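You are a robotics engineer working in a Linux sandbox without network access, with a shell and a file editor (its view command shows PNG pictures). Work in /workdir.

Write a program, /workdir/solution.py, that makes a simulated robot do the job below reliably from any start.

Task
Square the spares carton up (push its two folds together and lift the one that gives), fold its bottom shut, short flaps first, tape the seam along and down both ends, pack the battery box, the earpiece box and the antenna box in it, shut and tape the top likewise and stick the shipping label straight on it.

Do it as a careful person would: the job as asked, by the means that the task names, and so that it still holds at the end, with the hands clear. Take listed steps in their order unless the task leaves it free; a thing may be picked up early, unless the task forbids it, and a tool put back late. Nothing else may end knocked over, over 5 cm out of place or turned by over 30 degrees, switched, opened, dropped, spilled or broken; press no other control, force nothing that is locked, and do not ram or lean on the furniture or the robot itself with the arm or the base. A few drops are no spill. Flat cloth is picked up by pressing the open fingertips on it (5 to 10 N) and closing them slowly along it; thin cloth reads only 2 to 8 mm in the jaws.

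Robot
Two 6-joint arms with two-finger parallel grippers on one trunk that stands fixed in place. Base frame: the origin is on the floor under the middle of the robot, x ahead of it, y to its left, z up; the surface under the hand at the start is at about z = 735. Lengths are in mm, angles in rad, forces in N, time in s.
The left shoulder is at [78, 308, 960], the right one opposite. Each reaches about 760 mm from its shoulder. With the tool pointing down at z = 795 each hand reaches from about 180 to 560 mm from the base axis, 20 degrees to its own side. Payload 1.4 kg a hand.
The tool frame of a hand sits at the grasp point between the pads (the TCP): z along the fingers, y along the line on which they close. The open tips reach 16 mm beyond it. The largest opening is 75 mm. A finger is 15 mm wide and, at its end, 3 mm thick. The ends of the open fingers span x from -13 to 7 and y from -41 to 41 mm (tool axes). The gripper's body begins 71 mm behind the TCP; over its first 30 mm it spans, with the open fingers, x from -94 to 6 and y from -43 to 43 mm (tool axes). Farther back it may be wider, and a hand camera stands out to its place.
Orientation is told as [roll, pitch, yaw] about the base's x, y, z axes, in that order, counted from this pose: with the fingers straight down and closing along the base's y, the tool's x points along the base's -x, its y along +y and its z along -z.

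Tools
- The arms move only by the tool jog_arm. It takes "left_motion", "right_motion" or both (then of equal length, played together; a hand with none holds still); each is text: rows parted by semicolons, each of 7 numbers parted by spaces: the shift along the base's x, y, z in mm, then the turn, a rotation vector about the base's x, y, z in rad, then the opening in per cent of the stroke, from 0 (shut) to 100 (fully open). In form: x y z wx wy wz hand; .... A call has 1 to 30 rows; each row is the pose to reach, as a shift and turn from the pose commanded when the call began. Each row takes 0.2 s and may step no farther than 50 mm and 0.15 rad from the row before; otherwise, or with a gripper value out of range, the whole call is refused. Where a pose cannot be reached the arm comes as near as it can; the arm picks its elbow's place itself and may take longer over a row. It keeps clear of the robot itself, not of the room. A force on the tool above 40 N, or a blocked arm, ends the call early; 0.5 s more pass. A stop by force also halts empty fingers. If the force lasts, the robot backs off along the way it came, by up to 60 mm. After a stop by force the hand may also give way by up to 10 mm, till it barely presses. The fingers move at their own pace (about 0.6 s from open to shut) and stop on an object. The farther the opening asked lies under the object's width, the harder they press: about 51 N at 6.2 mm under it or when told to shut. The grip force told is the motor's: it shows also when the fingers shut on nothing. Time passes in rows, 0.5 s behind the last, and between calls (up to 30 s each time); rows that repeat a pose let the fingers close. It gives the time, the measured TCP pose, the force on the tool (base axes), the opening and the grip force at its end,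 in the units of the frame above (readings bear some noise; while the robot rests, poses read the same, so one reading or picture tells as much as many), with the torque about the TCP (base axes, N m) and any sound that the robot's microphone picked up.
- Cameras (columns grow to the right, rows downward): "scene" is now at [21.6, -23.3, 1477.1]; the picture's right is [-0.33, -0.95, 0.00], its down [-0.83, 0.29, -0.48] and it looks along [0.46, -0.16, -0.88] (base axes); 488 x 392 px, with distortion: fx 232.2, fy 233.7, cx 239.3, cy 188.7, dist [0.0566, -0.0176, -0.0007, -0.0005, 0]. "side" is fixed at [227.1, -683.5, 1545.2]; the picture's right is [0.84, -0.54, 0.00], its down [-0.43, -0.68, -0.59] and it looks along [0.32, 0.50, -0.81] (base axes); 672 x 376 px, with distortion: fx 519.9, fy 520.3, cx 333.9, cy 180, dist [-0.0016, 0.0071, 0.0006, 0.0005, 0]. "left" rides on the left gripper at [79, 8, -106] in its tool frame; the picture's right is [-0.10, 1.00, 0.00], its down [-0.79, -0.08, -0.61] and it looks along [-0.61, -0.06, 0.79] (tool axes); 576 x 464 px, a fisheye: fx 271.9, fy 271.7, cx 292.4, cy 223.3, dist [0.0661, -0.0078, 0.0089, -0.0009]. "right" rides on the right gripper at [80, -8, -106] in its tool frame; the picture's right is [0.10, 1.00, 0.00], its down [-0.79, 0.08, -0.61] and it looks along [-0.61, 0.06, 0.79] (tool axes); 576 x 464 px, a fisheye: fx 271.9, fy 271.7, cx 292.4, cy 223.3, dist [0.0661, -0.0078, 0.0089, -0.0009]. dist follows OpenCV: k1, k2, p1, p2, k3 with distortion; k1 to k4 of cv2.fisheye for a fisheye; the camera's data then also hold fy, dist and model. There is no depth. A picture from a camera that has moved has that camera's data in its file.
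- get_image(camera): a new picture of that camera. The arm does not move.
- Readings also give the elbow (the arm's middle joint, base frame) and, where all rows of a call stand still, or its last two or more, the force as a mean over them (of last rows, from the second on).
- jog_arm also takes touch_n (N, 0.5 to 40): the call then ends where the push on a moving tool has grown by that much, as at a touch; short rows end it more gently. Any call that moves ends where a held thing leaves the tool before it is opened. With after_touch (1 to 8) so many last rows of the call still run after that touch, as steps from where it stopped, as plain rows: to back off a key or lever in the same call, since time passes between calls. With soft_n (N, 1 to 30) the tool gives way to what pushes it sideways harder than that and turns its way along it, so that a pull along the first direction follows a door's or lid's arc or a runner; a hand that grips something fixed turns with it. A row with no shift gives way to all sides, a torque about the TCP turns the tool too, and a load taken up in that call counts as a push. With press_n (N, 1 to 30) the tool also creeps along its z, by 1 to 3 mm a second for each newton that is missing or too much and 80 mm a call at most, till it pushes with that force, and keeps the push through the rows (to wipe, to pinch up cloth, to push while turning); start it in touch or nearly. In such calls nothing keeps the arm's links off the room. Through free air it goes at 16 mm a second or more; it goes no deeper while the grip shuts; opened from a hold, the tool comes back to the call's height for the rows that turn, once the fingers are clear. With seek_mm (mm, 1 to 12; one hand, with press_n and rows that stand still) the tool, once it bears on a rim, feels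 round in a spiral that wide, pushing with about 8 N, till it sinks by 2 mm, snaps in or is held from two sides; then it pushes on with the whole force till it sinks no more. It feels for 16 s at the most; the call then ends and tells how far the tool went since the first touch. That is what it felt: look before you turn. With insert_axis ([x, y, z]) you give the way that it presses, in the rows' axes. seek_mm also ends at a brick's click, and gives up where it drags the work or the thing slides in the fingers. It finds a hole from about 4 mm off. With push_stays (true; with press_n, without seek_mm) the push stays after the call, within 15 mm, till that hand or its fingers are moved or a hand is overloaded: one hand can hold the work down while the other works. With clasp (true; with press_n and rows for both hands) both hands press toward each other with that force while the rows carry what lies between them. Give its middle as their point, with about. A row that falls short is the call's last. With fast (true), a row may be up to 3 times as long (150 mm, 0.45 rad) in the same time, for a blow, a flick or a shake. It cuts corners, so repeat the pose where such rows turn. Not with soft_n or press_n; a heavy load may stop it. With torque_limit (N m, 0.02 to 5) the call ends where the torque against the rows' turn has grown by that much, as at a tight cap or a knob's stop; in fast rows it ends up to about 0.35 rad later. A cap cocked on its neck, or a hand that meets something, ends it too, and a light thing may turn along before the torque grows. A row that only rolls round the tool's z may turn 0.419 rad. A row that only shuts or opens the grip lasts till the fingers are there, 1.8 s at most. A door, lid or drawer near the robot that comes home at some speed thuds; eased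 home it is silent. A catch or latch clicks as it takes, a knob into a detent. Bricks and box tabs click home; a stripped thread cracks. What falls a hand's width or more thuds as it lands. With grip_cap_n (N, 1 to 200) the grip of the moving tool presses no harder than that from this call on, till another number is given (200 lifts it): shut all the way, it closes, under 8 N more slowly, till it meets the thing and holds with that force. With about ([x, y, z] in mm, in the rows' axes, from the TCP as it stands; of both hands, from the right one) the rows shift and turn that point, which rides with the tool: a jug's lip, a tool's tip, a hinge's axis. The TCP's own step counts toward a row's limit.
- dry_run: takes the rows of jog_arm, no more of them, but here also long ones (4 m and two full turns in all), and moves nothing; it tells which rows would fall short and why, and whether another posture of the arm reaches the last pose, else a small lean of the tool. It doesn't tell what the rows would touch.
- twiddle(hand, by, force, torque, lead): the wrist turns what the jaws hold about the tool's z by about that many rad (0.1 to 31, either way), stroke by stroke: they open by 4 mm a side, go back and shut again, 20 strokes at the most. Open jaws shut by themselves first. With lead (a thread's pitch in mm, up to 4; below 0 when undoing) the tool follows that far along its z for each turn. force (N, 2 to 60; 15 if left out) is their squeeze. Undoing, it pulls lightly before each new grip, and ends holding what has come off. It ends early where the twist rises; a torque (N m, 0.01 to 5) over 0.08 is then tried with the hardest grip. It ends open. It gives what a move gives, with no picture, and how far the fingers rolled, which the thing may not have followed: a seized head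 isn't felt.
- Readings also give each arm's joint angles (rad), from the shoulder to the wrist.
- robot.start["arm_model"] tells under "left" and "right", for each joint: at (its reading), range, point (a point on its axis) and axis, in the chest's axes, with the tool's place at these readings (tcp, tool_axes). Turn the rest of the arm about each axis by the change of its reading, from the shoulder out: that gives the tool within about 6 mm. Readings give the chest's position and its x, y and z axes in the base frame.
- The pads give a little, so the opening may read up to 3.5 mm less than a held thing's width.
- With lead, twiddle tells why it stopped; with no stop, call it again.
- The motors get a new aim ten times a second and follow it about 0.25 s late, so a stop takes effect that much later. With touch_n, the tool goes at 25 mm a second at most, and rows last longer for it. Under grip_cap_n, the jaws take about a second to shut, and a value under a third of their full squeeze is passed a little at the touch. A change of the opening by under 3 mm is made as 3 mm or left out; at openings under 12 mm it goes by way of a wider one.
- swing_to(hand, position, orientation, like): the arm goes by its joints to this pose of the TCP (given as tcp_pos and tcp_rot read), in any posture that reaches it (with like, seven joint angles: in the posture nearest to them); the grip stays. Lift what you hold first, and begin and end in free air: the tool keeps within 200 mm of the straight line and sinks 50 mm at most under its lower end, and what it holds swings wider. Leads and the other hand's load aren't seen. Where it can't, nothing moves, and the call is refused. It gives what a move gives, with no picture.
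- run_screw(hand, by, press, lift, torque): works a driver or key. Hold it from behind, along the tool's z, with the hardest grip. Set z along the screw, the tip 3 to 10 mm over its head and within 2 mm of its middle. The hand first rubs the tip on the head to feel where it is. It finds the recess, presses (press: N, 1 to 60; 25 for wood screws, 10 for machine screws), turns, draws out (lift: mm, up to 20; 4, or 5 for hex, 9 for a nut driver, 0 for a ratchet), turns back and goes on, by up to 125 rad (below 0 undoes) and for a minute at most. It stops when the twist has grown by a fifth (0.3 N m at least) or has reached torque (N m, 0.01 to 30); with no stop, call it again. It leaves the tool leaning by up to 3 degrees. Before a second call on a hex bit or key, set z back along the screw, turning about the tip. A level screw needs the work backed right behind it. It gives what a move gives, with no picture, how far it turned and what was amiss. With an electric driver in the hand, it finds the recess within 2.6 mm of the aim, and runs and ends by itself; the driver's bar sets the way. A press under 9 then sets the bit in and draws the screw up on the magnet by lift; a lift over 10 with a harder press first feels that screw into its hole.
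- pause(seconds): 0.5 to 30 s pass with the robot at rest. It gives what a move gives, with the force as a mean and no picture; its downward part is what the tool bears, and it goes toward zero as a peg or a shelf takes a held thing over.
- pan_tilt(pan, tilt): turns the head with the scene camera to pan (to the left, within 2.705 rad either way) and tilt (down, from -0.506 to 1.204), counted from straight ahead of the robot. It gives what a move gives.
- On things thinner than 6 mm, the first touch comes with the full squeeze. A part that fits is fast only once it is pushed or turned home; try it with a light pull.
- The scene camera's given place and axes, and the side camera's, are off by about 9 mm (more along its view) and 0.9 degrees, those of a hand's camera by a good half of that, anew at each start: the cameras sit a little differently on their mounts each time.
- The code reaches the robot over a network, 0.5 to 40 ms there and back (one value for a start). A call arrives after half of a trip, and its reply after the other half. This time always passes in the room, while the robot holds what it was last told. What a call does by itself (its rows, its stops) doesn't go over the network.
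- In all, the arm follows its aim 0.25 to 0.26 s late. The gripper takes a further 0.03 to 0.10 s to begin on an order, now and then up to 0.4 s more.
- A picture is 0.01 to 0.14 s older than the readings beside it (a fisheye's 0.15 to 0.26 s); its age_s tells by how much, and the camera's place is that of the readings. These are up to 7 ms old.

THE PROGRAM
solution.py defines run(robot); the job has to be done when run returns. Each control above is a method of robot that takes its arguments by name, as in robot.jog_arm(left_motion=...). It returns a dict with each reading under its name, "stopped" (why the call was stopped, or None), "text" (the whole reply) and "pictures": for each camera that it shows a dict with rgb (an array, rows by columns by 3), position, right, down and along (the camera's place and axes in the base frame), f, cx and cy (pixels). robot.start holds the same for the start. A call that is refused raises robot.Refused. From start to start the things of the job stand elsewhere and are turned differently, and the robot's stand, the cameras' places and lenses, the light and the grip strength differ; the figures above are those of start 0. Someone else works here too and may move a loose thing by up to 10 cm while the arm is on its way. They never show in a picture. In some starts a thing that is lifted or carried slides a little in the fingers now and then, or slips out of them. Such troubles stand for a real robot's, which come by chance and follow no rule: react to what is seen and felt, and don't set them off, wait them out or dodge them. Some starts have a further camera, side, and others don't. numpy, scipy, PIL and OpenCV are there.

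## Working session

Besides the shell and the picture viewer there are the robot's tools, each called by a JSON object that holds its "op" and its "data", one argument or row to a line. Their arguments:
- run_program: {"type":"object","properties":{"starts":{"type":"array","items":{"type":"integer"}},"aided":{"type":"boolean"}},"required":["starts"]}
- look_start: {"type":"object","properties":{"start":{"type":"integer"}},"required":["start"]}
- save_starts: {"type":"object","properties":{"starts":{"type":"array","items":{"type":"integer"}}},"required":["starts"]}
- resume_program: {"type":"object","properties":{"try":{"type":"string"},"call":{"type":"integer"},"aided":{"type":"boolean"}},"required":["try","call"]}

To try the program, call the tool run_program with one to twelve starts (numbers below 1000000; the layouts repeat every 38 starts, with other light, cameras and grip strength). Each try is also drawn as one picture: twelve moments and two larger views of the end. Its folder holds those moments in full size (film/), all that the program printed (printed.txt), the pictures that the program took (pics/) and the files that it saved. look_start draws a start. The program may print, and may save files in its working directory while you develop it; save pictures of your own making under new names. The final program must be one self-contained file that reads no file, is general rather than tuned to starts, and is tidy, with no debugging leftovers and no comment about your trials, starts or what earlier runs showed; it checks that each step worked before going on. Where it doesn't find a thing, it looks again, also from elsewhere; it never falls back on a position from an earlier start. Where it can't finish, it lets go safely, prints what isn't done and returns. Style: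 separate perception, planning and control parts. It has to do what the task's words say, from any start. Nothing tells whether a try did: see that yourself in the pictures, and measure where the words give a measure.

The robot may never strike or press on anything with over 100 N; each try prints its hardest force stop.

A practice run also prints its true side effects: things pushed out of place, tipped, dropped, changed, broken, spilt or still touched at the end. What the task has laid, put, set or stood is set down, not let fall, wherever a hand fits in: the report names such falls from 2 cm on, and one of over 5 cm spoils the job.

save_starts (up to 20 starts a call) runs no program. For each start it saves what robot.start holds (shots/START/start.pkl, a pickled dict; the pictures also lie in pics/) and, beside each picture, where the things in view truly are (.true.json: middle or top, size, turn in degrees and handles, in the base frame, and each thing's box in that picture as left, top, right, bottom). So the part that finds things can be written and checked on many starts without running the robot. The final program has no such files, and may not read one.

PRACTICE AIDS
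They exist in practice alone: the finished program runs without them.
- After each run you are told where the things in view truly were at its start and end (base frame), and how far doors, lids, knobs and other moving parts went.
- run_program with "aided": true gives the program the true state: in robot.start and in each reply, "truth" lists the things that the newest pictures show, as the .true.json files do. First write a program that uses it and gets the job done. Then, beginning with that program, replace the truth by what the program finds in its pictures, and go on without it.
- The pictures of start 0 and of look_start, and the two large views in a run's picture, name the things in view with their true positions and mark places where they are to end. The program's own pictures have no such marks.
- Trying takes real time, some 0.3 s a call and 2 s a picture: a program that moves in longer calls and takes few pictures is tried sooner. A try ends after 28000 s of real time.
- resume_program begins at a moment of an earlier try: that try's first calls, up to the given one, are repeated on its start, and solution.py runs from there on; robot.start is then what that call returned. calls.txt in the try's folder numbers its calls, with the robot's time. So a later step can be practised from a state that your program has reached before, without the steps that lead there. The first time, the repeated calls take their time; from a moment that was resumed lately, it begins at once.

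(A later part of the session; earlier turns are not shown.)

```bash
cd /workdir/src; cat perception.py
```

```text
from things import *

# ======================================================================================================================
# Perception
# ======================================================================================================================


def first_hits(start, rays, faces):
    """For each ray, the number of the first face that it meets (-1 for none) and how far away that is."""
    normals = unit(np.cross(faces[:, 1] - faces[:, 0], faces[:, 3] - faces[:, 0]))
    slope = rays @ normals.T
    ranges = ((faces[:, 0] - start) * normals).sum(-1) / np.where(np.abs(slope) < 1e-9, 1e-9, slope)
    inward = np.cross(normals[:, None], np.roll(faces, -1, 1) - faces)
    margins = np.einsum('rk,fek->rfe', rays, inward) * ranges[..., None] + ((start - faces) * inward).sum(-1)
    ranges = np.where((margins >= 0).all(-1) & (ranges > 0), ranges, np.inf)
    return np.where(np.isfinite(ranges.min(1)), ranges.argmin(1), -1), ranges.min(1)


class Camera:
    """Maps between the pixels of one picture and the base frame."""

    def __init__(self, data, mount=None):
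        u, _, vt = np.linalg.svd(np.column_stack([data['right'], data['down'], data['along']]))
        shift, turn = mount or (ZERO, np.eye(3))
        self.position, self.R = vec(*data['position']) + u @ vt @ shift, u @ vt @ turn
        self.focus, self.centre = vec(data['f'], data.get('fy', data['f'])), vec(data['cx'], data['cy'])
        self.k = vec(*data.get('dist', [0] * 5))
        self.fisheye = data.get('model') == 'fisheye'

    def project(self, points):
        seen, k = (points - self.position) @ self.R, self.k
        if self.fisheye:
            r = norm(seen[..., :2]) + 1e-9
            angle = np.minimum(np.arctan2(r, seen[..., 2]), 1.7)
            plane = seen[..., :2] * (angle * np.polyval([*k[3::-1], 1], angle ** 2) / r)[..., None]
        else:
            x, y = np.moveaxis(seen[..., :2] / np.maximum(seen[..., 2:], 1e-3), -1, 0)
            r2 = np.minimum(x * x + y * y, 3.5)
            gain = np.polyval([k[4], k[1], k[0], 1], r2)
            plane = np.stack([x * gain + 2 * k[2] * x * y + k[3] * (r2 + 2 * x * x),
                              y * gain + 2 * k[3] * x * y + k[2] * (r2 + 2 * y * y)], -1)
        return plane * self.focus + self.centre

    def onto(self, points, z):
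        """Where the rays through these points meet the level plane at z."""
        rays = points - self.position
        return self.position + rays * ((z - self.position[2]) / np.minimum(rays[..., 2], -1e-3))[..., None]


class Picture:
    """A picture with its camera, the arms that hide parts of it, and its colours as they differ from the table's."""

    def __init__(self, data, arms, mount=None):
        self.camera, self.arms = Camera(data, mount), arms
        self.rgb = np.asarray(data['rgb'], np.float32)
        logs = np.log(cv2.GaussianBlur(self.rgb, (0, 0), 0.6) + 4)
        shades = np.dstack([logs[..., 0] - logs[..., 1], logs[..., 1] - logs[..., 2], logs[..., 1]])
        self.red, self.yellow, self.light = np.moveaxis(shades - self.table_shade(shades), -1, 0)

    def table_shade(self, shades):
        """The table is the brightest warm colour in the middle of the work."""
        points = grid(range(330, 660, 8), range(-600, 170, 8), [TABLE]).T
        seen = self.sample(shades, points[self.shows(points)])
        if len(seen) < 50:
            seen = shades.reshape(-1, 3)
        warm = seen[seen[:, 1] >= np.percentile(seen[:, 1], 40)]
        low, high = np.percentile(warm[:, 2], (70, 95))
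        return np.median(warm[(warm[:, 2] >= low) & (warm[:, 2] <= high)], 0).astype(np.float32)

    def paint(self, colour):
        """For each pixel, how much it has of this colour, from 0 to 1."""
        red, yellow, light = self.red, self.yellow, self.light
        brown = 3.25 * red + 4.05 * yellow
        return {
            'brown': lambda: ramp(brown - 0.8 * np.clip(light, -0.3, 0.2), 0.45, 0.95) * ramp(red, 0, 0.05),
            'tape': lambda: ramp(brown, 1.9, 2.6) * ramp(red, 0.15, 0.22),
            'white': lambda: ramp(-brown, 0.3, 0.7) * ramp(light, -0.5, -0.25),
            'dark': lambda: ramp(-light, 0.6, 1.0),
            'table': lambda: ramp(light, -0.5, -0.25),
            'platform': lambda: ramp(-yellow, 0.1, 0.25) * ramp(-light, 0.3, 0.6),
            'gun': lambda: ramp(red, 0.22, 0.38),
            'battery box': lambda: ramp(-yellow, 0.35, 0.55) * ramp(-red, 0.2, 0.35) * ramp(light, -1.6, -1.2),
            'earpiece box': lambda: ramp(-red, 0.25, 0.4) * ramp(yellow, -0.2, -0.05),
            'antenna box': lambda: ramp(yellow, 0.35, 0.6) * ramp(yellow - 2.5 * red, 0.1, 0.3),
            'not table': lambda: np.maximum(ramp(np.hypot(red, yellow), 0.1, 0.22), ramp(-light, 0.5, 0.9)),
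        }[colour]().astype(np.float32)

    def at(self, image, pixels):
        flat = pixels.reshape(-1, 2).astype(np.float32)
        rows = np.resize(flat, (len(flat) // 1000 + 1, 1000, 2))
        values = cv2.remap(image, rows, None, cv2.INTER_LINEAR, borderMode=cv2.BORDER_REPLICATE)
        return values.reshape(-1, *image.shape[2:])[:len(flat)].reshape(pixels.shape[:-1] + image.shape[2:])

    def sample(self, image, points):
        return self.at(image, self.camera.project(points))

    def spans(self, points, lengths):
        """The pixels that lengths cover at these points."""
        seen = (points - self.camera.position) @ self.camera.R
        return lengths * self.camera.focus[0] / np.maximum(norm(seen) if self.camera.fisheye else seen[..., 2], lengths)

    def spread(self, paint, thing, width):
        """The paint, smeared over a width at a thing's place."""
        return cv2.dilate(paint, np.ones((1 + int(self.spans(thing.origin, width)),) * 2))

    def shows(self, points):
        """Which points lie in the picture with no arm before them."""
        pixels = self.camera.project(points)
        framed = ((pixels > 2) & (pixels < vec(*self.rgb.shape[1::-1]) - 3)).all(-1)
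        rays, to_balls = points - self.camera.position, self.arms.middles - self.camera.position
        ranges = norm(rays)[..., None]
        along = np.clip((rays / ranges) @ to_balls.T, 0, ranges)
        squares = (to_balls ** 2).sum(-1) - 2 * along * ((rays / ranges) @ to_balls.T) + along ** 2
        return framed & (squares > self.arms.radii ** 2).all(-1)

    def locate(self, thing, evidence, reach, yaws, table=None, cell=4.0):
        """The place within reach, and on the table, where the thing covers the most evidence; also that a cell."""
        z = thing.faces()[..., 2].mean()
        shadows = [self.camera.onto(replace(thing, yaw=yaw).faces(), z)[..., :2] for yaw in yaws]
        low, high = np.min(shadows, (0, 1, 2)) - cell, np.max(shadows, (0, 1, 2)) + cell
        steps, size = int(reach / cell), np.ceil((high - low) / cell).astype(int)
        xs, ys = (low[i] + cell * np.arange(-steps, size[i] + steps) for i in (0, 1))
        cells = np.stack(np.broadcast_arrays(xs[None], ys[:, None], z), -1)
        plan = (self.sample(evidence, cells) * self.shows(cells)).astype(np.float32)
        shifts = cell * np.dstack(np.meshgrid(*[np.arange(-steps, steps + 1)] * 2, [0]))
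        allowed = True if table is None else table.inside(thing.origin + shifts) > 0
        best = -np.inf, thing, 0.0
        for yaw, shadow in zip(yaws, shadows):
            mask = np.zeros(size[::-1], np.uint8)
            for face in shadow:
                cv2.fillConvexPoly(mask, np.round((face - low) / cell * 8).astype(np.int32), 1, shift=3)
            scores = np.where(allowed, cv2.matchTemplate(plan, mask.astype(np.float32), cv2.TM_CCORR), -1e9)
            row, column = np.unravel_index(scores.argmax(), scores.shape)
            if scores.max() > best[0]:
                x, y = vec(thing.x, thing.y) + shifts[row, column, :2]
                best = scores.max(), replace(thing, x=x, y=y, yaw=yaw), scores.max() / mask.sum()
        return best[1:]

    def edges(self, faces, spacing):
        """Points on the faces' edges that can be seen, as (face, corner, share of the way to the next corner).

        Also the direction across each edge in the picture, outward on the outline, and which ones are on the outline.
        """
        sides = np.roll(faces, -1, 1) - faces
        counts = np.maximum(norm(sides) / spacing, 1).astype(int)
        marks = np.array([(f, c, (i + 0.5) / n) for (f, c), n in np.ndenumerate(counts) for i in range(n)])
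        face, corner, share = marks[:, 0].astype(int), marks[:, 1].astype(int), marks[:, 2:]
        points, start = faces[face, corner] + share * sides[face, corner], self.camera.position
        rays, ranges = unit(points - start), norm(points - start)
        aside = unit(np.cross(rays, sides[face, corner]) + 1e-9) * 2.5 / self.camera.focus[0]
        one, other = (first_hits(start, unit(rays + sign * aside), faces)[0] for sign in (1, -1))
        normals = unit(np.cross(sides[:, 0], sides[:, 1]))
        outline = (one < 0) != (other < 0)
        folded = (one >= 0) & (other >= 0) & (np.abs((normals[one] * normals[other]).sum(-1)) < 0.9)
        keep = (outline | folded) & (first_hits(start, rays, faces)[1] > ranges - 8) & self.shows(points)
        pixels = self.camera.project(points)
        across = self.camera.project(points + aside * (ranges * np.where(one < 0, 1, -1))[:, None]) - pixels
        along = unit(self.camera.project(points + 0.01 * sides[face, corner]) - pixels + 1e-9)
        across = unit(across - along * (across * along).sum(-1, keepdims=True) + 1e-9)
        return (face[keep], corner[keep], share[keep]), across[keep], outline[keep]

    def snap(self, pixels, across, outline, paint, reach):
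        """How far across from each pixel the best edge lies, and how clear it is, from 0 to 1."""
        offsets = np.arange(-reach - 2, reach + 2.1, 0.5)
        along = across[:, ::-1] * vec(1, -1)
        probes = pixels[:, None] + offsets[:, None] * across[:, None]
        colours = np.mean([self.at(self.rgb, probes + k * along[:, None]) for k in (-1, 0, 1)], 0)
        steps = norm(colours[:, 2:] - colours[:, :-2])[:, 2:-2] / (colours.mean((1, 2))[:, None] + 30)
        painted = self.at(paint, probes)
        falls = np.where(outline[:, None], ramp(painted[:, 1:-7] - painted[:, 7:-1], 0.1, 0.5), 0.6)
        peaks = (steps[:, 1:-1] >= steps[:, :-2]) & (steps[:, 1:-1] >= steps[:, 2:])
        clear = ramp(steps[:, 1:-1], 0.03, 0.12) * falls * peaks
        offsets = offsets[4:-4]
        best = (clear * np.sqrt(steps[:, 1:-1]) * np.exp(-(offsets / reach) ** 2)).argmax(1)
        rows = np.arange(len(best))
        before, peak, after = (steps[rows, best + k] for k in (0, 1, 2))
        return offsets[best] + 0.25 * np.clip((after - before) / (2 * peak - before - after + 1e-9), -1, 1), clear[rows, best]

    def likeness(self, thing, paint):
        """How well the picture bears a thing out, by the paint within its outline and by its edges."""
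        faces = thing.faces()
        mask = np.zeros(paint.shape, np.uint8)
        for face in self.camera.project(faces):
            cv2.fillConvexPoly(mask, np.round(face * 8).astype(np.int32), 1, shift=3)
        for pixel, radius in zip(self.camera.project(self.arms.middles), self.spans(self.arms.middles, self.arms.radii)):
            cv2.circle(mask, np.clip(pixel, -9999, 9999).astype(int).tolist(), int(radius), 0, -1)
        (face, corner, share), across, outline = self.edges(faces, 7.0)
        if not len(face):
            return 0.0
        pixels = self.camera.project(faces[face, corner] * (1 - share) + faces[face, (corner + 1) % 4] * share)
        return ((paint - 0.5) * mask).sum() + 3 * (self.snap(pixels, across, outline, paint, 1.0)[1] - 0.25).sum()

    def refine(self, thing, paint, spreads, reaches=(4, 3, 2, 1.5), spacing=7.0, expected=None):
        """Fits the named fields of a thing to the edges in the picture; each may stray by about its spread.

        Gives the thing, and how many points of its outline show and which share of these lies on an edge.
        """
        names, spread = list(spreads), vec(*spreads.values())
        values, first = (vec(*(getattr(one, name) for name in names)) for one in (thing, expected or thing))

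        def varied(v):
            return replace(thing, **dict(zip(names, v.tolist())))

        def pixels_of(v):
            faces = varied(v).faces()
            return self.camera.project(faces[face, corner] * (1 - share) + faces[face, (corner + 1) % 4] * share)

        for reach in reaches:
            (face, corner, share), across, outline = self.edges(varied(values).faces(), spacing)
            if outline.sum() < 4:
                return thing, 0, 0.0
            pixels = pixels_of(values)
            offsets, clear = self.snap(pixels, across, outline, paint, reach)
            slopes = np.column_stack([((pixels_of(values + step) - pixels) * across).sum(-1) / step.sum()
                                      for step in np.diag(0.02 * spread)])
            change = np.zeros(len(names))
            for _ in range(5):
                weights = clear / (1 + ((offsets - slopes @ change) / (0.3 * reach)) ** 2)
                change = np.linalg.solve((slopes.T * weights) @ slopes + np.diag(spread ** -2),
                                         (slopes.T * weights) @ offsets + (first - values) / spread ** 2)
            values = values + change
        on_edge = (np.abs(offsets - slopes @ change) < 1) & (clear > 0.3)
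        return varied(values), outline.sum(), on_edge[outline].mean()


@dataclass(frozen=True)
class Deck:
    """The top of the robot's own platform, as it seems to lie to a camera that sits a little off its told pose."""
    origin: np.ndarray
    x: float = 0.0
    y: float = 0.0
    z: float = 0.0
    roll: float = 0.0
    pitch: float = 0.0
    yaw: float = 0.0
    TOP = sheet(vec(153, -396, 910), 792 * EY, -221 * EX)

    @property
    def turn(self):
        return rz(self.yaw) @ ry(self.pitch) @ rx(self.roll)

    def faces(self):
        return (self.origin + (self.TOP - self.origin + vec(self.x, self.y, self.z)) @ self.turn.T)[None]


def find_mount(picture):
    """How the head camera really sits, as a shift and a turn in its own axes; None if the platform doesn't show."""
    camera, paint = picture.camera, picture.paint('platform')
    deck, _ = picture.locate(Deck(camera.position), paint - 0.5, 48, (-2, -1, 0, 1, 2))
    spreads = dict(x=9, y=9, z=11, roll=0.9, pitch=0.9, yaw=0.9)
    deck, shown, fitting = picture.refine(deck, paint, spreads, (6, 5, 4, 3, 2, 1.5), 5.0, Deck(camera.position))
    if shown < 100 or fitting < 0.55:
        return None
    return -camera.R.T @ vec(deck.x, deck.y, deck.z), camera.R.T @ deck.turn.T @ camera.R


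def find_table(picture):
    """The table by its front and left edges, where the picture gets darker."""
    def edge(lines, outward):
        shown = picture.shows(lines)
        level = np.where(shown, picture.sample(picture.paint('table'), lines), np.nan)
        falls = np.nansum(level[:-4] - level[4:], 1) / (5 + shown[4:].sum(1))
        return lines[2 + falls.argmax(), 0] @ np.abs(outward)

    front = edge(grid(range(420, 190, -3), range(-450, 120, 6), [TABLE]).T.reshape(77, -1, 3), -EX)
    left = edge(grid(front + np.arange(10, 150, 4), range(90, 540, 3), [TABLE]).T.reshape(-1, 150, 3).swapaxes(0, 1), EY)
    table, shown, fitting = picture.refine(Table(front, left, 0), picture.paint('table'), dict(x=10, y=10, yaw=3), (6, 4, 2))
    return table if shown > 50 and fitting > 0.25 else None


def find_leaflet(picture, table):
    """The leaflet by its foot: white above it, and none of that before or beside it."""
    white = picture.paint('white')
    along, across = grid(np.linspace(-205, 205, 30), (10, 20))
    ends, up = grid((-1, 1), np.linspace(10, 70, 15))
    inner = np.r_[np.c_[0.45 * across, along, 0.89 * across], np.c_[0.45 * up, 200 * ends, 0.89 * up]]
    outer = np.r_[np.c_[-across, along, 0 * across], np.c_[0.45 * up, 222 * ends, 0.89 * up]]
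    x, y, yaw = grid(table.x + np.arange(330, 600, 10), table.y + np.arange(-680, -300, 12), range(-16, 17, 4))
    inner, outer = (np.c_[x, y, 0 * x + TABLE][:, None] + p @ np.swapaxes(rz(yaw), 1, 2) for p in (inner, outer))
    score = ((picture.sample(white, inner) - picture.sample(white, outer)) * picture.shows(outer)).mean(1)
    best = score.argmax()
    leaflet = Leaflet(x[best], y[best], yaw[best])
    return picture.refine(leaflet, white, dict(x=10, y=10, yaw=4), (4, 2))[0] if score[best] > 0.15 else None


def find_box(picture, guess, reach, table):
    hue, other = picture.paint(guess.name), picture.paint('not table')
    evidence = hue + other * picture.spread(hue, guess, 70) - 0.55
    box, cover = picture.locate(guess, evidence, reach, range(0, 180, 10), table)
    box, shown, fitting = picture.refine(box, other, dict(x=10, y=10, yaw=10), spacing=4.0)
    return box if cover > 0.15 and shown > 25 and fitting > 0.5 else None


def find_feeder(picture, guess, reach, table):
    """The feeder by the white label in its dark frame."""
    white, dark = picture.paint('white'), picture.paint('dark')
    evidence = 2 * dark * picture.spread(white, guess, 90) + white * picture.spread(dark, guess, 90) - 0.7
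    feeder, cover = picture.locate(guess, evidence, reach, range(-45, 46, 10), replace(table, y=table.y - 40))
    label, _ = picture.locate(Label(feeder.x, feeder.y, 0), white - 0.3, 40, range(-48, 49, 6), cell=3.0)
    label, shown, fitting = picture.refine(label, white, dict(x=10, y=10, yaw=10), spacing=4.0)
    return feeder.put(label) if cover > 0.1 and shown > 40 and fitting > 0.5 else None


def find_gun(picture, guess, reach, yaws, table):
    paint = picture.paint('gun')
    gun, cover = picture.locate(guess, paint - 0.5, reach, yaws, table)
    gun, shown, fitting = picture.refine(gun, paint, dict(x=10, y=10, yaw=8), spacing=5.0)
    return gun if cover > 0.12 and shown > 30 and fitting > 0.4 else None


def find_flat(picture, guess, reach, yaws, table):
    """The flat carton. The slots between its upper flaps are dark, and lie nearer to the fold at -a."""
    brown = picture.paint('brown')
    flat, cover = picture.locate(guess, brown - 0.5, reach, yaws, table, 6.0)
    flat, shown, fitting = picture.refine(flat, brown, dict(x=10, y=10, yaw=5), (5, 3, 2, 1.5))
    if cover < 0.15 or shown < 60 or fitting < 0.5:
        return None
    x, y = flat.at(Tube.WALL)[:2]
    along, across = grid(range(40, 61, 2), np.r_[-128:-56:4, 60:132:4])

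    def slots(tube):
        points = tube.world(np.c_[along, across, 0 * along + 13]).reshape(11, -1, 3)
        light = picture.sample(picture.light, points)
        return ((np.median(light, 0) - light.min(0)) * picture.shows(points).all(0)).sum()

    return max(flat, replace(flat, x=x, y=y, yaw=wrapped(flat.yaw + 180)), key=slots)


def find_carton(picture, guess, reach, turn, table, doubts):
    """The lying or standing carton. doubts: field -> the values that it may have."""
    brown = picture.paint('brown')
    spreads = dict(x=10, y=10, yaw=5)
    if isinstance(guess, Tube):
        spreads['angle'] = 5
    else:
        spreads.update({side: 1.5 if getattr(guess, side) in (0, 90) else 6 for side in SIDES}, skew=guess.play)
    spreads.update(dict.fromkeys(doubts, 6))
    carton = guess
    for _ in range(2):
        carton, cover = picture.locate(carton, brown - 0.5, reach, carton.yaw + np.linspace(-turn, turn, 9), table)
        for name, values in doubts.items():
            carton = max((replace(carton, **{name: v}) for v in values), key=lambda c: picture.likeness(c, brown))
        reach, turn = 16, min(turn, 6)
    carton, shown, fitting = picture.refine(carton, brown, spreads)
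    return carton if cover > 0.1 and shown > 50 and fitting > 0.55 else None


def has_moved(picture, thing, colour):
    """Whether the picture shows the thing's colour well away from the thing's place."""
    paint = picture.paint(colour)
    if isinstance(thing, Box):
        paint = np.maximum(paint, picture.paint('not table') * picture.spread(paint, thing, 50))
    seen, cover = picture.locate(thing, paint - 0.5, 130, thing.yaw + vec(0, -10, 10, -25, 25))
    _, stayed = picture.locate(thing, paint - 0.5, 16, thing.yaw + vec(0, -5, 5))
    return not seen.near(thing, 20, 15) and cover > stayed + 0.02


def find_label(picture, carton):
    """The label on the carton's top."""
    white = picture.paint('white')
    label, cover = picture.locate(Label(*carton.at(0, 20)[:2], carton.yaw, carton.rim + 5), white - 0.3, 66,
                                  carton.yaw + np.arange(-30, 31, 6), cell=3.0)
    label, shown, fitting = picture.refine(label, white, dict(x=10, y=10, yaw=10), spacing=4.0)
    return label if cover > 0.1 and shown > 40 and fitting > 0.5 else None


def taped_shares(picture, carton):
    """How much of the seam, and of the way down the left end, bears tape."""
    tape = picture.paint('tape')
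    seam = grid(range(-114, 115, 4), range(-16, 17, 4), [5]).T.reshape(-1, 9, 3)
    end = grid(range(-32, -3, 2), range(-16, 17, 4), [-HALF_LONG]).T[:, ::-1].reshape(-1, 9, 3)
    return [(picture.sample(tape, carton.world(points)).mean(1) > 0.4).mean() for points in (seam, end)]


def find_likeliest(picture, guesses, reach, turn, table):
    """The carton in that one of several states which the picture bears out best."""
    found = [find_carton(picture, guess, reach, turn, table, doubts) for guess, doubts in guesses]
    brown = picture.paint('brown')
    return max(filter(None, found), key=lambda carton: picture.likeness(carton, brown), default=None)


def find_roller(picture, carton, expected):
    return expected
```

```bash
cd /workdir/src; sed -n 1,330p planning.py
```

```text
from things import *

# ======================================================================================================================
# Planning: ways for the arms
# ======================================================================================================================

SHUT_HAND = tool_balls(0)
TOWARD_MIDDLE = {'left': 1, 'right': -1}                # along the carton's a


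@dataclass(frozen=True)
class Aim:
    """Where a hand is to be, its opening and the force that it is to exert there. What is left out stays."""
    p: np.ndarray = None
    R: np.ndarray = None
    grip: float = None
    push: np.ndarray = None

    def after(self, last):
        return replace(last, **{name: value for name, value in vars(self).items() if value is not None})


def tip_aim(tip, R, grip=None, push=None):
    return Aim(tip - TIP * R[:, 2], R, grip, push)


@dataclass(frozen=True)
class Way:
    """Poses for a hand, one after another, and how well they suit its arm: 1 is roomy, below 0 impossible."""
    hand: str
    score: float
    p: np.ndarray
    R: np.ndarray

    def aim(self, index, grip=None, push=None):
        return Aim(self.p[index], self.R[index], grip, push)

    def balls(self, tool, extra=0.0):
        middles, radii = arm_balls(self.hand, solve(self.hand, self.p, self.R)[0], tool)
        return Balls(middles, radii + extra)


def clearance(hand, joints, tool, obstacles):
    """The least distance from an arm to the obstacles and to the robot itself."""
    middles, radii = arm_balls(hand, joints, tool)
    gaps = [(obstacle.gap(middles) - radii).min(-1) for obstacle in [*obstacles, MAST]]
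    gaps.append((PLATFORM.gap(middles[..., 4:, :]) - radii[4:] - 5).min(-1))
    gaps.append((norm(middles[..., :3, None, :] - middles[..., None, 10:, :]) - 40 - radii[10:]).min((-1, -2)))
    gaps.append((norm(middles[..., 9:, :] - ARM_FOOT[hand]) - 60 - radii[9:]).min(-1))
    return np.min(gaps, 0)


def ease(hand, p, R, tool, obstacles):
    """The scores of n ways of m poses each (p: n, m, 3; R: n, m, 3, 3)."""
    joints, margin = solve(hand, p, R)
    score = np.minimum(margin.min(-1) / 0.4, 1.5)
    score[np.abs(np.diff(joints, axis=1)).max((1, 2), initial=0) > 1.6] = -1
    good = score > 0
    if good.any():
        room = np.minimum(clearance(hand, joints[good], tool, obstacles).min(-1) / 30, 1.5)
        score[good] = np.minimum(score[good], room) + 0.1 * np.maximum(score[good], room) * (room > 0)
    return score


def room_ease(hand, p, R, tool, obstacles):
    """The scores of the same ways by the room that these balls of the tool have, with no regard to the arm."""
    middles = p[..., None, :] + tool[:, :3] @ np.swapaxes(R, -1, -2)
    return np.min([(obstacle.gap(middles) - tool[:, 3]).min((1, 2)) for obstacle in obstacles], 0) / 30


def best_way(hand, p, R, tool, obstacles, limit=np.inf, liking=0.0):
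    """The best of n ways. limit caps their scores, and liking is added to them for the choice."""
    R = np.broadcast_to(R, p.shape + (3,))
    scores = np.minimum(ease(hand, p, R, tool, obstacles), limit)
    best = np.argmax(scores + liking * (scores > 0.1))
    return Way(hand, scores[best], p[best], R[best])


def tip_way(hand, tips, R, tool, obstacles, **options):
    return best_way(hand, tips - TIP * R[..., 2], R, tool, obstacles, **options)


def gliding_way(hand, p, R, obstacles, limit=np.inf):
    """Takes one of n poses at each of m stations (p: m, n, 3), so that the arm has room and the hand turns little."""
    stations, R = np.arange(len(p)), np.broadcast_to(R, p.shape + (3,))
    scores = ease(hand, p.reshape(-1, 1, 3), R.reshape(-1, 1, 3, 3), SHUT_HAND, obstacles).reshape(p.shape[:2])
    scores = np.minimum(scores, limit)
    kept = stations[:, None], np.argsort(-scores)[:, :250]
    scores, p, R = scores[kept], p[kept], R[kept]
    rolls, costs = solve(hand, p, R)[0][..., 5], np.exp(np.minimum(-scores / 0.2, 12))
    total, came_from = costs[0], []
    for i in stations[1:]:
        turning = 3 - R[i - 1].reshape(-1, 9) @ R[i].reshape(-1, 9).T
        options = total[:, None] + 2 * turning + 9 * (np.abs(rolls[i - 1][:, None] - rolls[i]) > 1.5)
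        came_from.append(options.argmin(0))
        total = options.min(0) + costs[i]
    picks = [total.argmin()]
    for before in reversed(came_from):
        picks.insert(0, before[picks[0]])
    return Way(hand, scores[stations, picks].min(), p[stations, picks], R[stations, picks])


def route(hand, start, goal, tool, obstacles, margin=25.0):
    """Joint angles along a short way that keeps clear, or None. Near its ends it may be as close as they are."""
    random, ends = np.random.default_rng(0), np.array([start, goal])
    end_gaps, end_places = clearance(hand, ends, tool, obstacles) - 3, tool_pose(hand, ends)[0]
    low, high = LOWEST + vec(0.1, 0.1, 0.6, 0.1, 0.2, 0.1), HIGHEST - vec(0.1, 0.1, 0.1, 0.1, 0.2, 0.1)

    def rate(ways, steps):
        share = np.linspace(0, 1, steps)[:, None]
        joints = (ways[:, :-1, None] * (1 - share) + ways[:, 1:, None] * share).reshape(len(ways), -1, 6)
        places = tool_pose(hand, joints)[0]
        wanted = np.minimum(margin, (end_gaps + 0.25 * norm(places[..., None, :] - end_places)).min(-1))
        lack = np.maximum(wanted - clearance(hand, joints, tool, obstacles), 0).max(-1)
        return lack, (norm(np.diff(places, axis=1)) + 150 * norm(np.diff(joints, axis=1))).sum(-1) + 300 * lack

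    way = np.linspace(start, goal, 5)
    lack = rate(way[None], 12)[0][0]
    if lack == 0:
        return ends
    for spread in (0.5, 0.5, 0.35, 0.25, 0.15, 0.1, 0.06, 0.6, 0.6, 0.4, 0.4, 0.25, 0.15, 0.1, 0.05):
        noise = 0.6 * random.normal(size=(99, 1, 6)) + 0.5 * random.normal(size=(99, 3, 6))
        ways = np.repeat(way[None], 100, 0)
        ways[1:, 1:-1] = np.clip(way[1:-1] + spread * noise * vec(0.6, 0.7, 0.7, 1, 1, 1), low, high)
        lacks, costs = rate(ways, 8)
        way, lack = ways[costs.argmin()], lacks[costs.argmin()]
        if lack < 2 and spread < 0.07:
            break
    return way if lack < 0.5 * margin else None


# ----------------------------------------------------------------------------------------------------------------------
# Moving things on the table


def lowered(obstacles, depth):
    """The obstacles, sunk a little so that fingertips may come down to the table."""
    return [Block(o.middle - depth * EZ, o.R, o.half) if isinstance(o, Block) else o for o in obstacles]


def pressing_way(hand, points, obstacles):
    """A shut hand comes down on the first point, steeply enough to grip, passes the others and rises."""
    tips = np.vstack([points[0] + 35 * EZ, points, points[-1] + 35 * EZ])
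    R = attitude(*grid(range(0, 41, 10), range(0, 360, 20), range(0, 360, 45)))
    return gliding_way(hand, tips[:, None] - TIP * R[..., 2], R, lowered(obstacles, 12))


def dragging_ways(thing, goal, points, obstacles):
    """Both hands bear on points of a thing (in its own axes) and take it to the goal."""
    ways = {}
    for hand in HANDS:
        passed = np.array([thing.toward(goal, share).world(points[hand]) for share in np.linspace(0, 1, 5)])
        ways[hand] = pressing_way(hand, passed, obstacles)
        obstacles = obstacles + [replace(ways[hand], p=ways[hand].p[1:-1:2], R=ways[hand].R[1:-1:2]).balls(SHUT_HAND, 20)]
    return ways


def box_dragging_way(box, goal, obstacles):
    return pressing_way('left', np.linspace(box.origin, goal.origin, 3) + box.size[2] * EZ, obstacles)


def flat_dragging_ways(flat, goal, obstacles):
    middle, leftward = vec(Tube.WALL / 2, 0, 11), EY @ flat.toward(goal, 0.5).R
    spread = leftward * min(150, 105 / max(abs(leftward[1]), 0.1))
    return dragging_ways(flat, goal, {'left': middle + spread, 'right': middle - spread}, obstacles)


def shut_dragging_ways(carton, goal, obstacles):
    return dragging_ways(carton, goal, {'left': vec(-85, 45, 4), 'right': vec(70, -45, 4)}, obstacles)


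def towing_way(carton, goal, obstacles):
    """The left hand pinches the upright back flap and takes the carton along by it."""
    along, tilt = grid((-85, -70, -55, -40), (45, 55, 65))
    held = np.c_[along, np.full_like(along, HALF_WIDE - 2), np.full_like(along, 66)]
    stations = [(carton.toward(goal, share), up) for share, up in ((0, 45), (0, 0), (0.5, 0), (1, 0), (1, 45))]
    p = np.stack([there.world(held) + up * EZ for there, up in stations], 1)
    R = np.stack([there.R @ attitude(tilt, 0) for there, _ in stations], 1)
    return best_way('left', p, R, tool_balls(60), obstacles, liking=-np.abs(along + 70) / 60 - np.abs(tilt - 55) / 30)


# ----------------------------------------------------------------------------------------------------------------------
# Squaring the carton up and standing it on its top flaps

RAISING = (  # the wall's angle, the push between the hands, how far the tip lags under the fold, the hand's lean
    (2, 28, 3, 0), (4, 28, 3, 0), (7, 28, 3, 0), (11, 28, 3, 0), (22, 14, 8, 0), (32, 8, 10, 0), (45, 5, 14, 0.1),
    (60, 3, 18, 0.2), (75, 2, 20, 0.3), (90, 2, 20, 0.3))
TIPPING = (  # the tilt of the carton, that of the pinched flap, the share of the way, the height, the lifting force
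    (0, -20, 0, 0, 0), (10, -12, 0.1, 0, 0.5), (25, -8, 0.35, 2, 0.5), (40, -6, 0.6, 5, 0.7), (55, -5, 0.85, 8, 1),
    (65, -4, 1, 8, 1), (65, -3, 1, 0, 0), (73, -2, 1, 0, 0), (81, -1, 1, 0, -0.3), (89, -1, 1, 0, -0.5))


def backing_aim(tube, out, up, lean=0.7, push=None):
    """The left fingertips at the fold that stays on the table; they slant so as to meet the lower layer."""
    return tip_aim(tube.at(-Tube.HALF_FLOOR - out, 0, up), frame(lean * tube.a - EZ, -tube.b), 0, push)


def raising_aim(tube, angle, out, lag, lean=0.0, push=None):
    """The right fingertips at the fold that rises; they stand so as to meet the upper layer."""
    tip = tube.at(Tube.HALF_FLOOR + Tube.WALL * cos(angle) + out, 0, 2 + Tube.WALL * sin(angle) - lag)
    fingers = (0.08 - 1.25 * lean) * tube.a + (0.05 + angle / 360) * tube.b - EZ
    return tip_aim(tip, frame(fingers, -tube.b), 0, push)


def overfolding_aim(tube, angle, force=0.0, down=0.0):
    """The right fingertips on the outside of the raised wall."""
    along, outward = cos(angle) * tube.a + sin(angle) * EZ, sin(angle) * tube.a - cos(angle) * EZ
    tip = tube.at(Tube.HALF_FLOOR) + 150 * along + 4 * outward
    return tip_aim(tip, frame(0.3 * tube.b - 0.35 * tube.a - EZ, -tube.b), 0, -force * outward - down * EZ)


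def way_through(hand, aims, tool, obstacles):
    return best_way(hand, np.array([[a.p for a in aims]]), np.array([[a.R for a in aims]]), tool, obstacles)


def squaring_ways(tube, obstacles):
    left = [backing_aim(tube, 25, 60), backing_aim(tube, 25, 2), backing_aim(tube, 3, 3, 1.5)]
    right = [raising_aim(tube, 0, 25, -60), raising_aim(tube, 0, 25, 0), raising_aim(tube, 45, 8, 14, 0.1),
             raising_aim(tube, 90, 10, 20, 0.3), overfolding_aim(tube, 133)]
    return [way_through(hand, aims, SHUT_HAND, lowered(obstacles, 20)) for hand, aims in zip(HANDS, (left, right))]


def tipping_frames(tube, goal):
    """For each row of TIPPING, the tube's lower far edge, about which it tips, and its axes."""
    start, end = tube.at(0, 133), vec(goal.x, goal.y, TABLE) - 89 * goal.b
    return [(start + (end - start) * share + up * EZ, tube.toward(goal, share).R @ rx(-tilt))
            for tilt, _, share, up, _ in TIPPING]


def tipping_way(tube, goal, obstacles):
    """The left hand pinches the upper bottom flap: before it, on it, through TIPPING, and clear above it."""
    along, turn, roll = grid(range(-60, 41, 20), range(-60, 61, 10), (0, 180))
    held = rz(turn) @ frame(EY, -EX) @ rz(roll)
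    hinge = np.c_[along, np.full_like(along, -181), np.full_like(along, 176)]
    frames = tipping_frames(tube, goal)
    p = [edge + (hinge + rx(row[1]) @ vec(0, -66, 0)) @ axes.T for (edge, axes), row in zip(frames, TIPPING)]
    R = [axes @ rx(row[1]) @ held for (_, axes), row in zip(frames, TIPPING)]
    on = frames[0][0] + (hinge - 66 * EY) @ tube.R.T
    p, R = np.stack([on - 50 * tube.b + 8 * EZ, on, *p, p[-1] + 55 * EZ], 1), np.stack([R[0], R[0], *R, R[-1]], 1)
    limit = room_ease('left', p[:, 1:2], R[:, 1:2], HAND_BALLS, replace(tube, angle=90).blocks()) + 0.3
    return best_way('left', p, R, tool_balls(10), obstacles, limit)


# ----------------------------------------------------------------------------------------------------------------------
# Folding flaps

SHORT_FOLD = vec(0, 0, 12, 25, 38, 50, 60, 75, 92, 110, 128, 145, 160)
LONG_FOLD = vec(0, 0, 10, 20, 32, 45, 57, 70, 82, 92)


def folding_way(hand, carton, side, angles, turned, choices, obstacles):
    """Shut fingers lie across a flap's edge from inside and bear it down; then they turn and go on with their tips.

    choices: rows of the place along the crease, the first and last tilt, and the first and last heading from outward.
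    """
    middle, axes, _ = carton.crease(side)
    outward, crease = axes[:, 0], axes[:, 1]
    place, tilt0, tilt1, off0, off1 = choices[:, :, None]
    R = attitude(tilt0 + (tilt1 - tilt0) * turned, heading(outward) + off0 + (off1 - off0) * turned)
    along, outside = (ry(-angles) @ EZ) @ axes.T, (ry(-angles) @ EX) @ axes.T
    slant = R[..., 2] @ crease
    over = np.clip((R[..., 2] * outside).sum(-1) / np.sqrt(1 - slant ** 2), 0, 1)[..., None]
    place = place + 23 * slant[:, :1] / np.sqrt(1 - slant[:, :1] ** 2)
    tips = middle + 2 * EZ + place[..., None] * crease + (FLAP - 23 * np.sqrt(1 - over ** 2)) * along + (23 * over + 6) * outside
    tips[:, 0] += 25 * EZ
    return tip_way(hand, tips, R, SHUT_HAND, obstacles)


def short_folding_way(carton, side, obstacles):
    place, tilt0, tilt1, off, kept = grid((-20, 0, 20), (58, 62, 66), (20, 30), range(-20, 21, 10), (0, 0.5, 1))
    deep = replace(carton, **{other: 115 for other in SHORT_FLAPS if getattr(carton, other) > 45})
    return folding_way('right', carton, side, SHORT_FOLD, ramp(SHORT_FOLD, 56, 106),
                       np.array([place, tilt0, tilt1, off, off * kept]), obstacles + deep.blocks(without=[side]))


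def long_folding_way(carton, side, obstacles):
    choices = grid((-85, -65, -45, -25), (66, 70, 74, 78), (30, 40, 50), (30, 40, 50, 60), (0, 0.5, 1))
    steep = np.tan(np.radians(choices[1])) * sin(choices[3]) > np.tan(np.radians(58))
    place, tilt0, tilt1, off, kept = choices[:, steep]
    sign = -SIDES[side][1]
    parts = lowered([carton.body()], 14) + ([carton.flap('front')] if side == 'back' else [])
    return folding_way('left', carton, side, LONG_FOLD, ramp(LONG_FOLD, 50, 90),
                       np.array([sign * place, tilt0, tilt1, sign * (90 - off), sign * (90 - off * kept)]), obstacles + parts)


# ----------------------------------------------------------------------------------------------------------------------
# Taping

ROLLER_RADIUS = 13.0
TAPING = (  # the roller's place along the seam and above the rim, and the gun's lean
    (175, -48, 12), (137, -48, 14), (137, 0, 18), (116, 22, 20), (50, 17, 35), (-30, 17, 38),
    (-85, 17, 42), (-150, 20, 42), (-150, -8, 43), (-150, -48, 44), (-137, -48, 31), (-180, 50, 35))
TAPING_GRASP = attitude(18, 0, 180)                     # tool axes in the gun's axes


def gun_balls(grasp):
    return np.c_[(Gun.BALLS[:, :3] - Gun.GRIP) @ grasp, Gun.BALLS[:, 3]]


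def gun_way(gun, obstacles):
    """Over the gun's handle and on it, in the grasp for taping."""
    grip = gun.world(Gun.GRIP)
    return best_way('right', np.array([[grip + 70 * EZ, grip]]), gun.R @ TAPING_GRASP, tool_balls(60),
                    lowered(obstacles, 20))


def gun_moving_way(gun, goal, obstacles):
    """Over the gun's handle, on it, a little above the table to the goal, down, and up again."""
    tilts = vec(20, 28, 36, 44)
    stations = [(gun.toward(goal, share), up) for share, up in
                ((0, 70), (0, 0), (0, 25), (0.5, 25), (1, 25), (1, 0), (1, 70))]
    p = np.array([[there.world(Gun.GRIP) + up * EZ for there, up in stations]] * len(tilts))
    R = np.stack([there.R @ attitude(tilts, 0) for there, _ in stations], 1)
    return best_way('right', p, R, tool_balls(60), lowered(obstacles, 20), 0.5, -tilts / 200)


def roller_aim(carton, grasp, along, up, lean, across=0.0, push=None):
    """The gun stands on its roller, square to the seam, and leans by its handle toward the left end."""
    axes = carton.R @ np.column_stack([(sin(lean), 0, -cos(lean)), (cos(lean), 0, sin(lean)), -EY])
    return Aim(carton.at(along, across, up) + axes @ (Gun.GRIP - Gun.ROLLER), axes @ grasp, 0, push)


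def taping_way(carton, obstacles, stations=TAPING):
    aims = [roller_aim(carton, TAPING_GRASP, *station) for station in stations]
    return way_through('right', aims, tool_balls(30, gun_balls(TAPING_GRASP)), obstacles)


def holding_way(carton, tips, R, grip, stations, obstacles, liking):
    """The left hand comes down on the carton's top, out of the way of the right arm at these stations."""
    tips = carton.world(tips)[:, None] + vec(70, 35, 0)[:, None] * EZ
```

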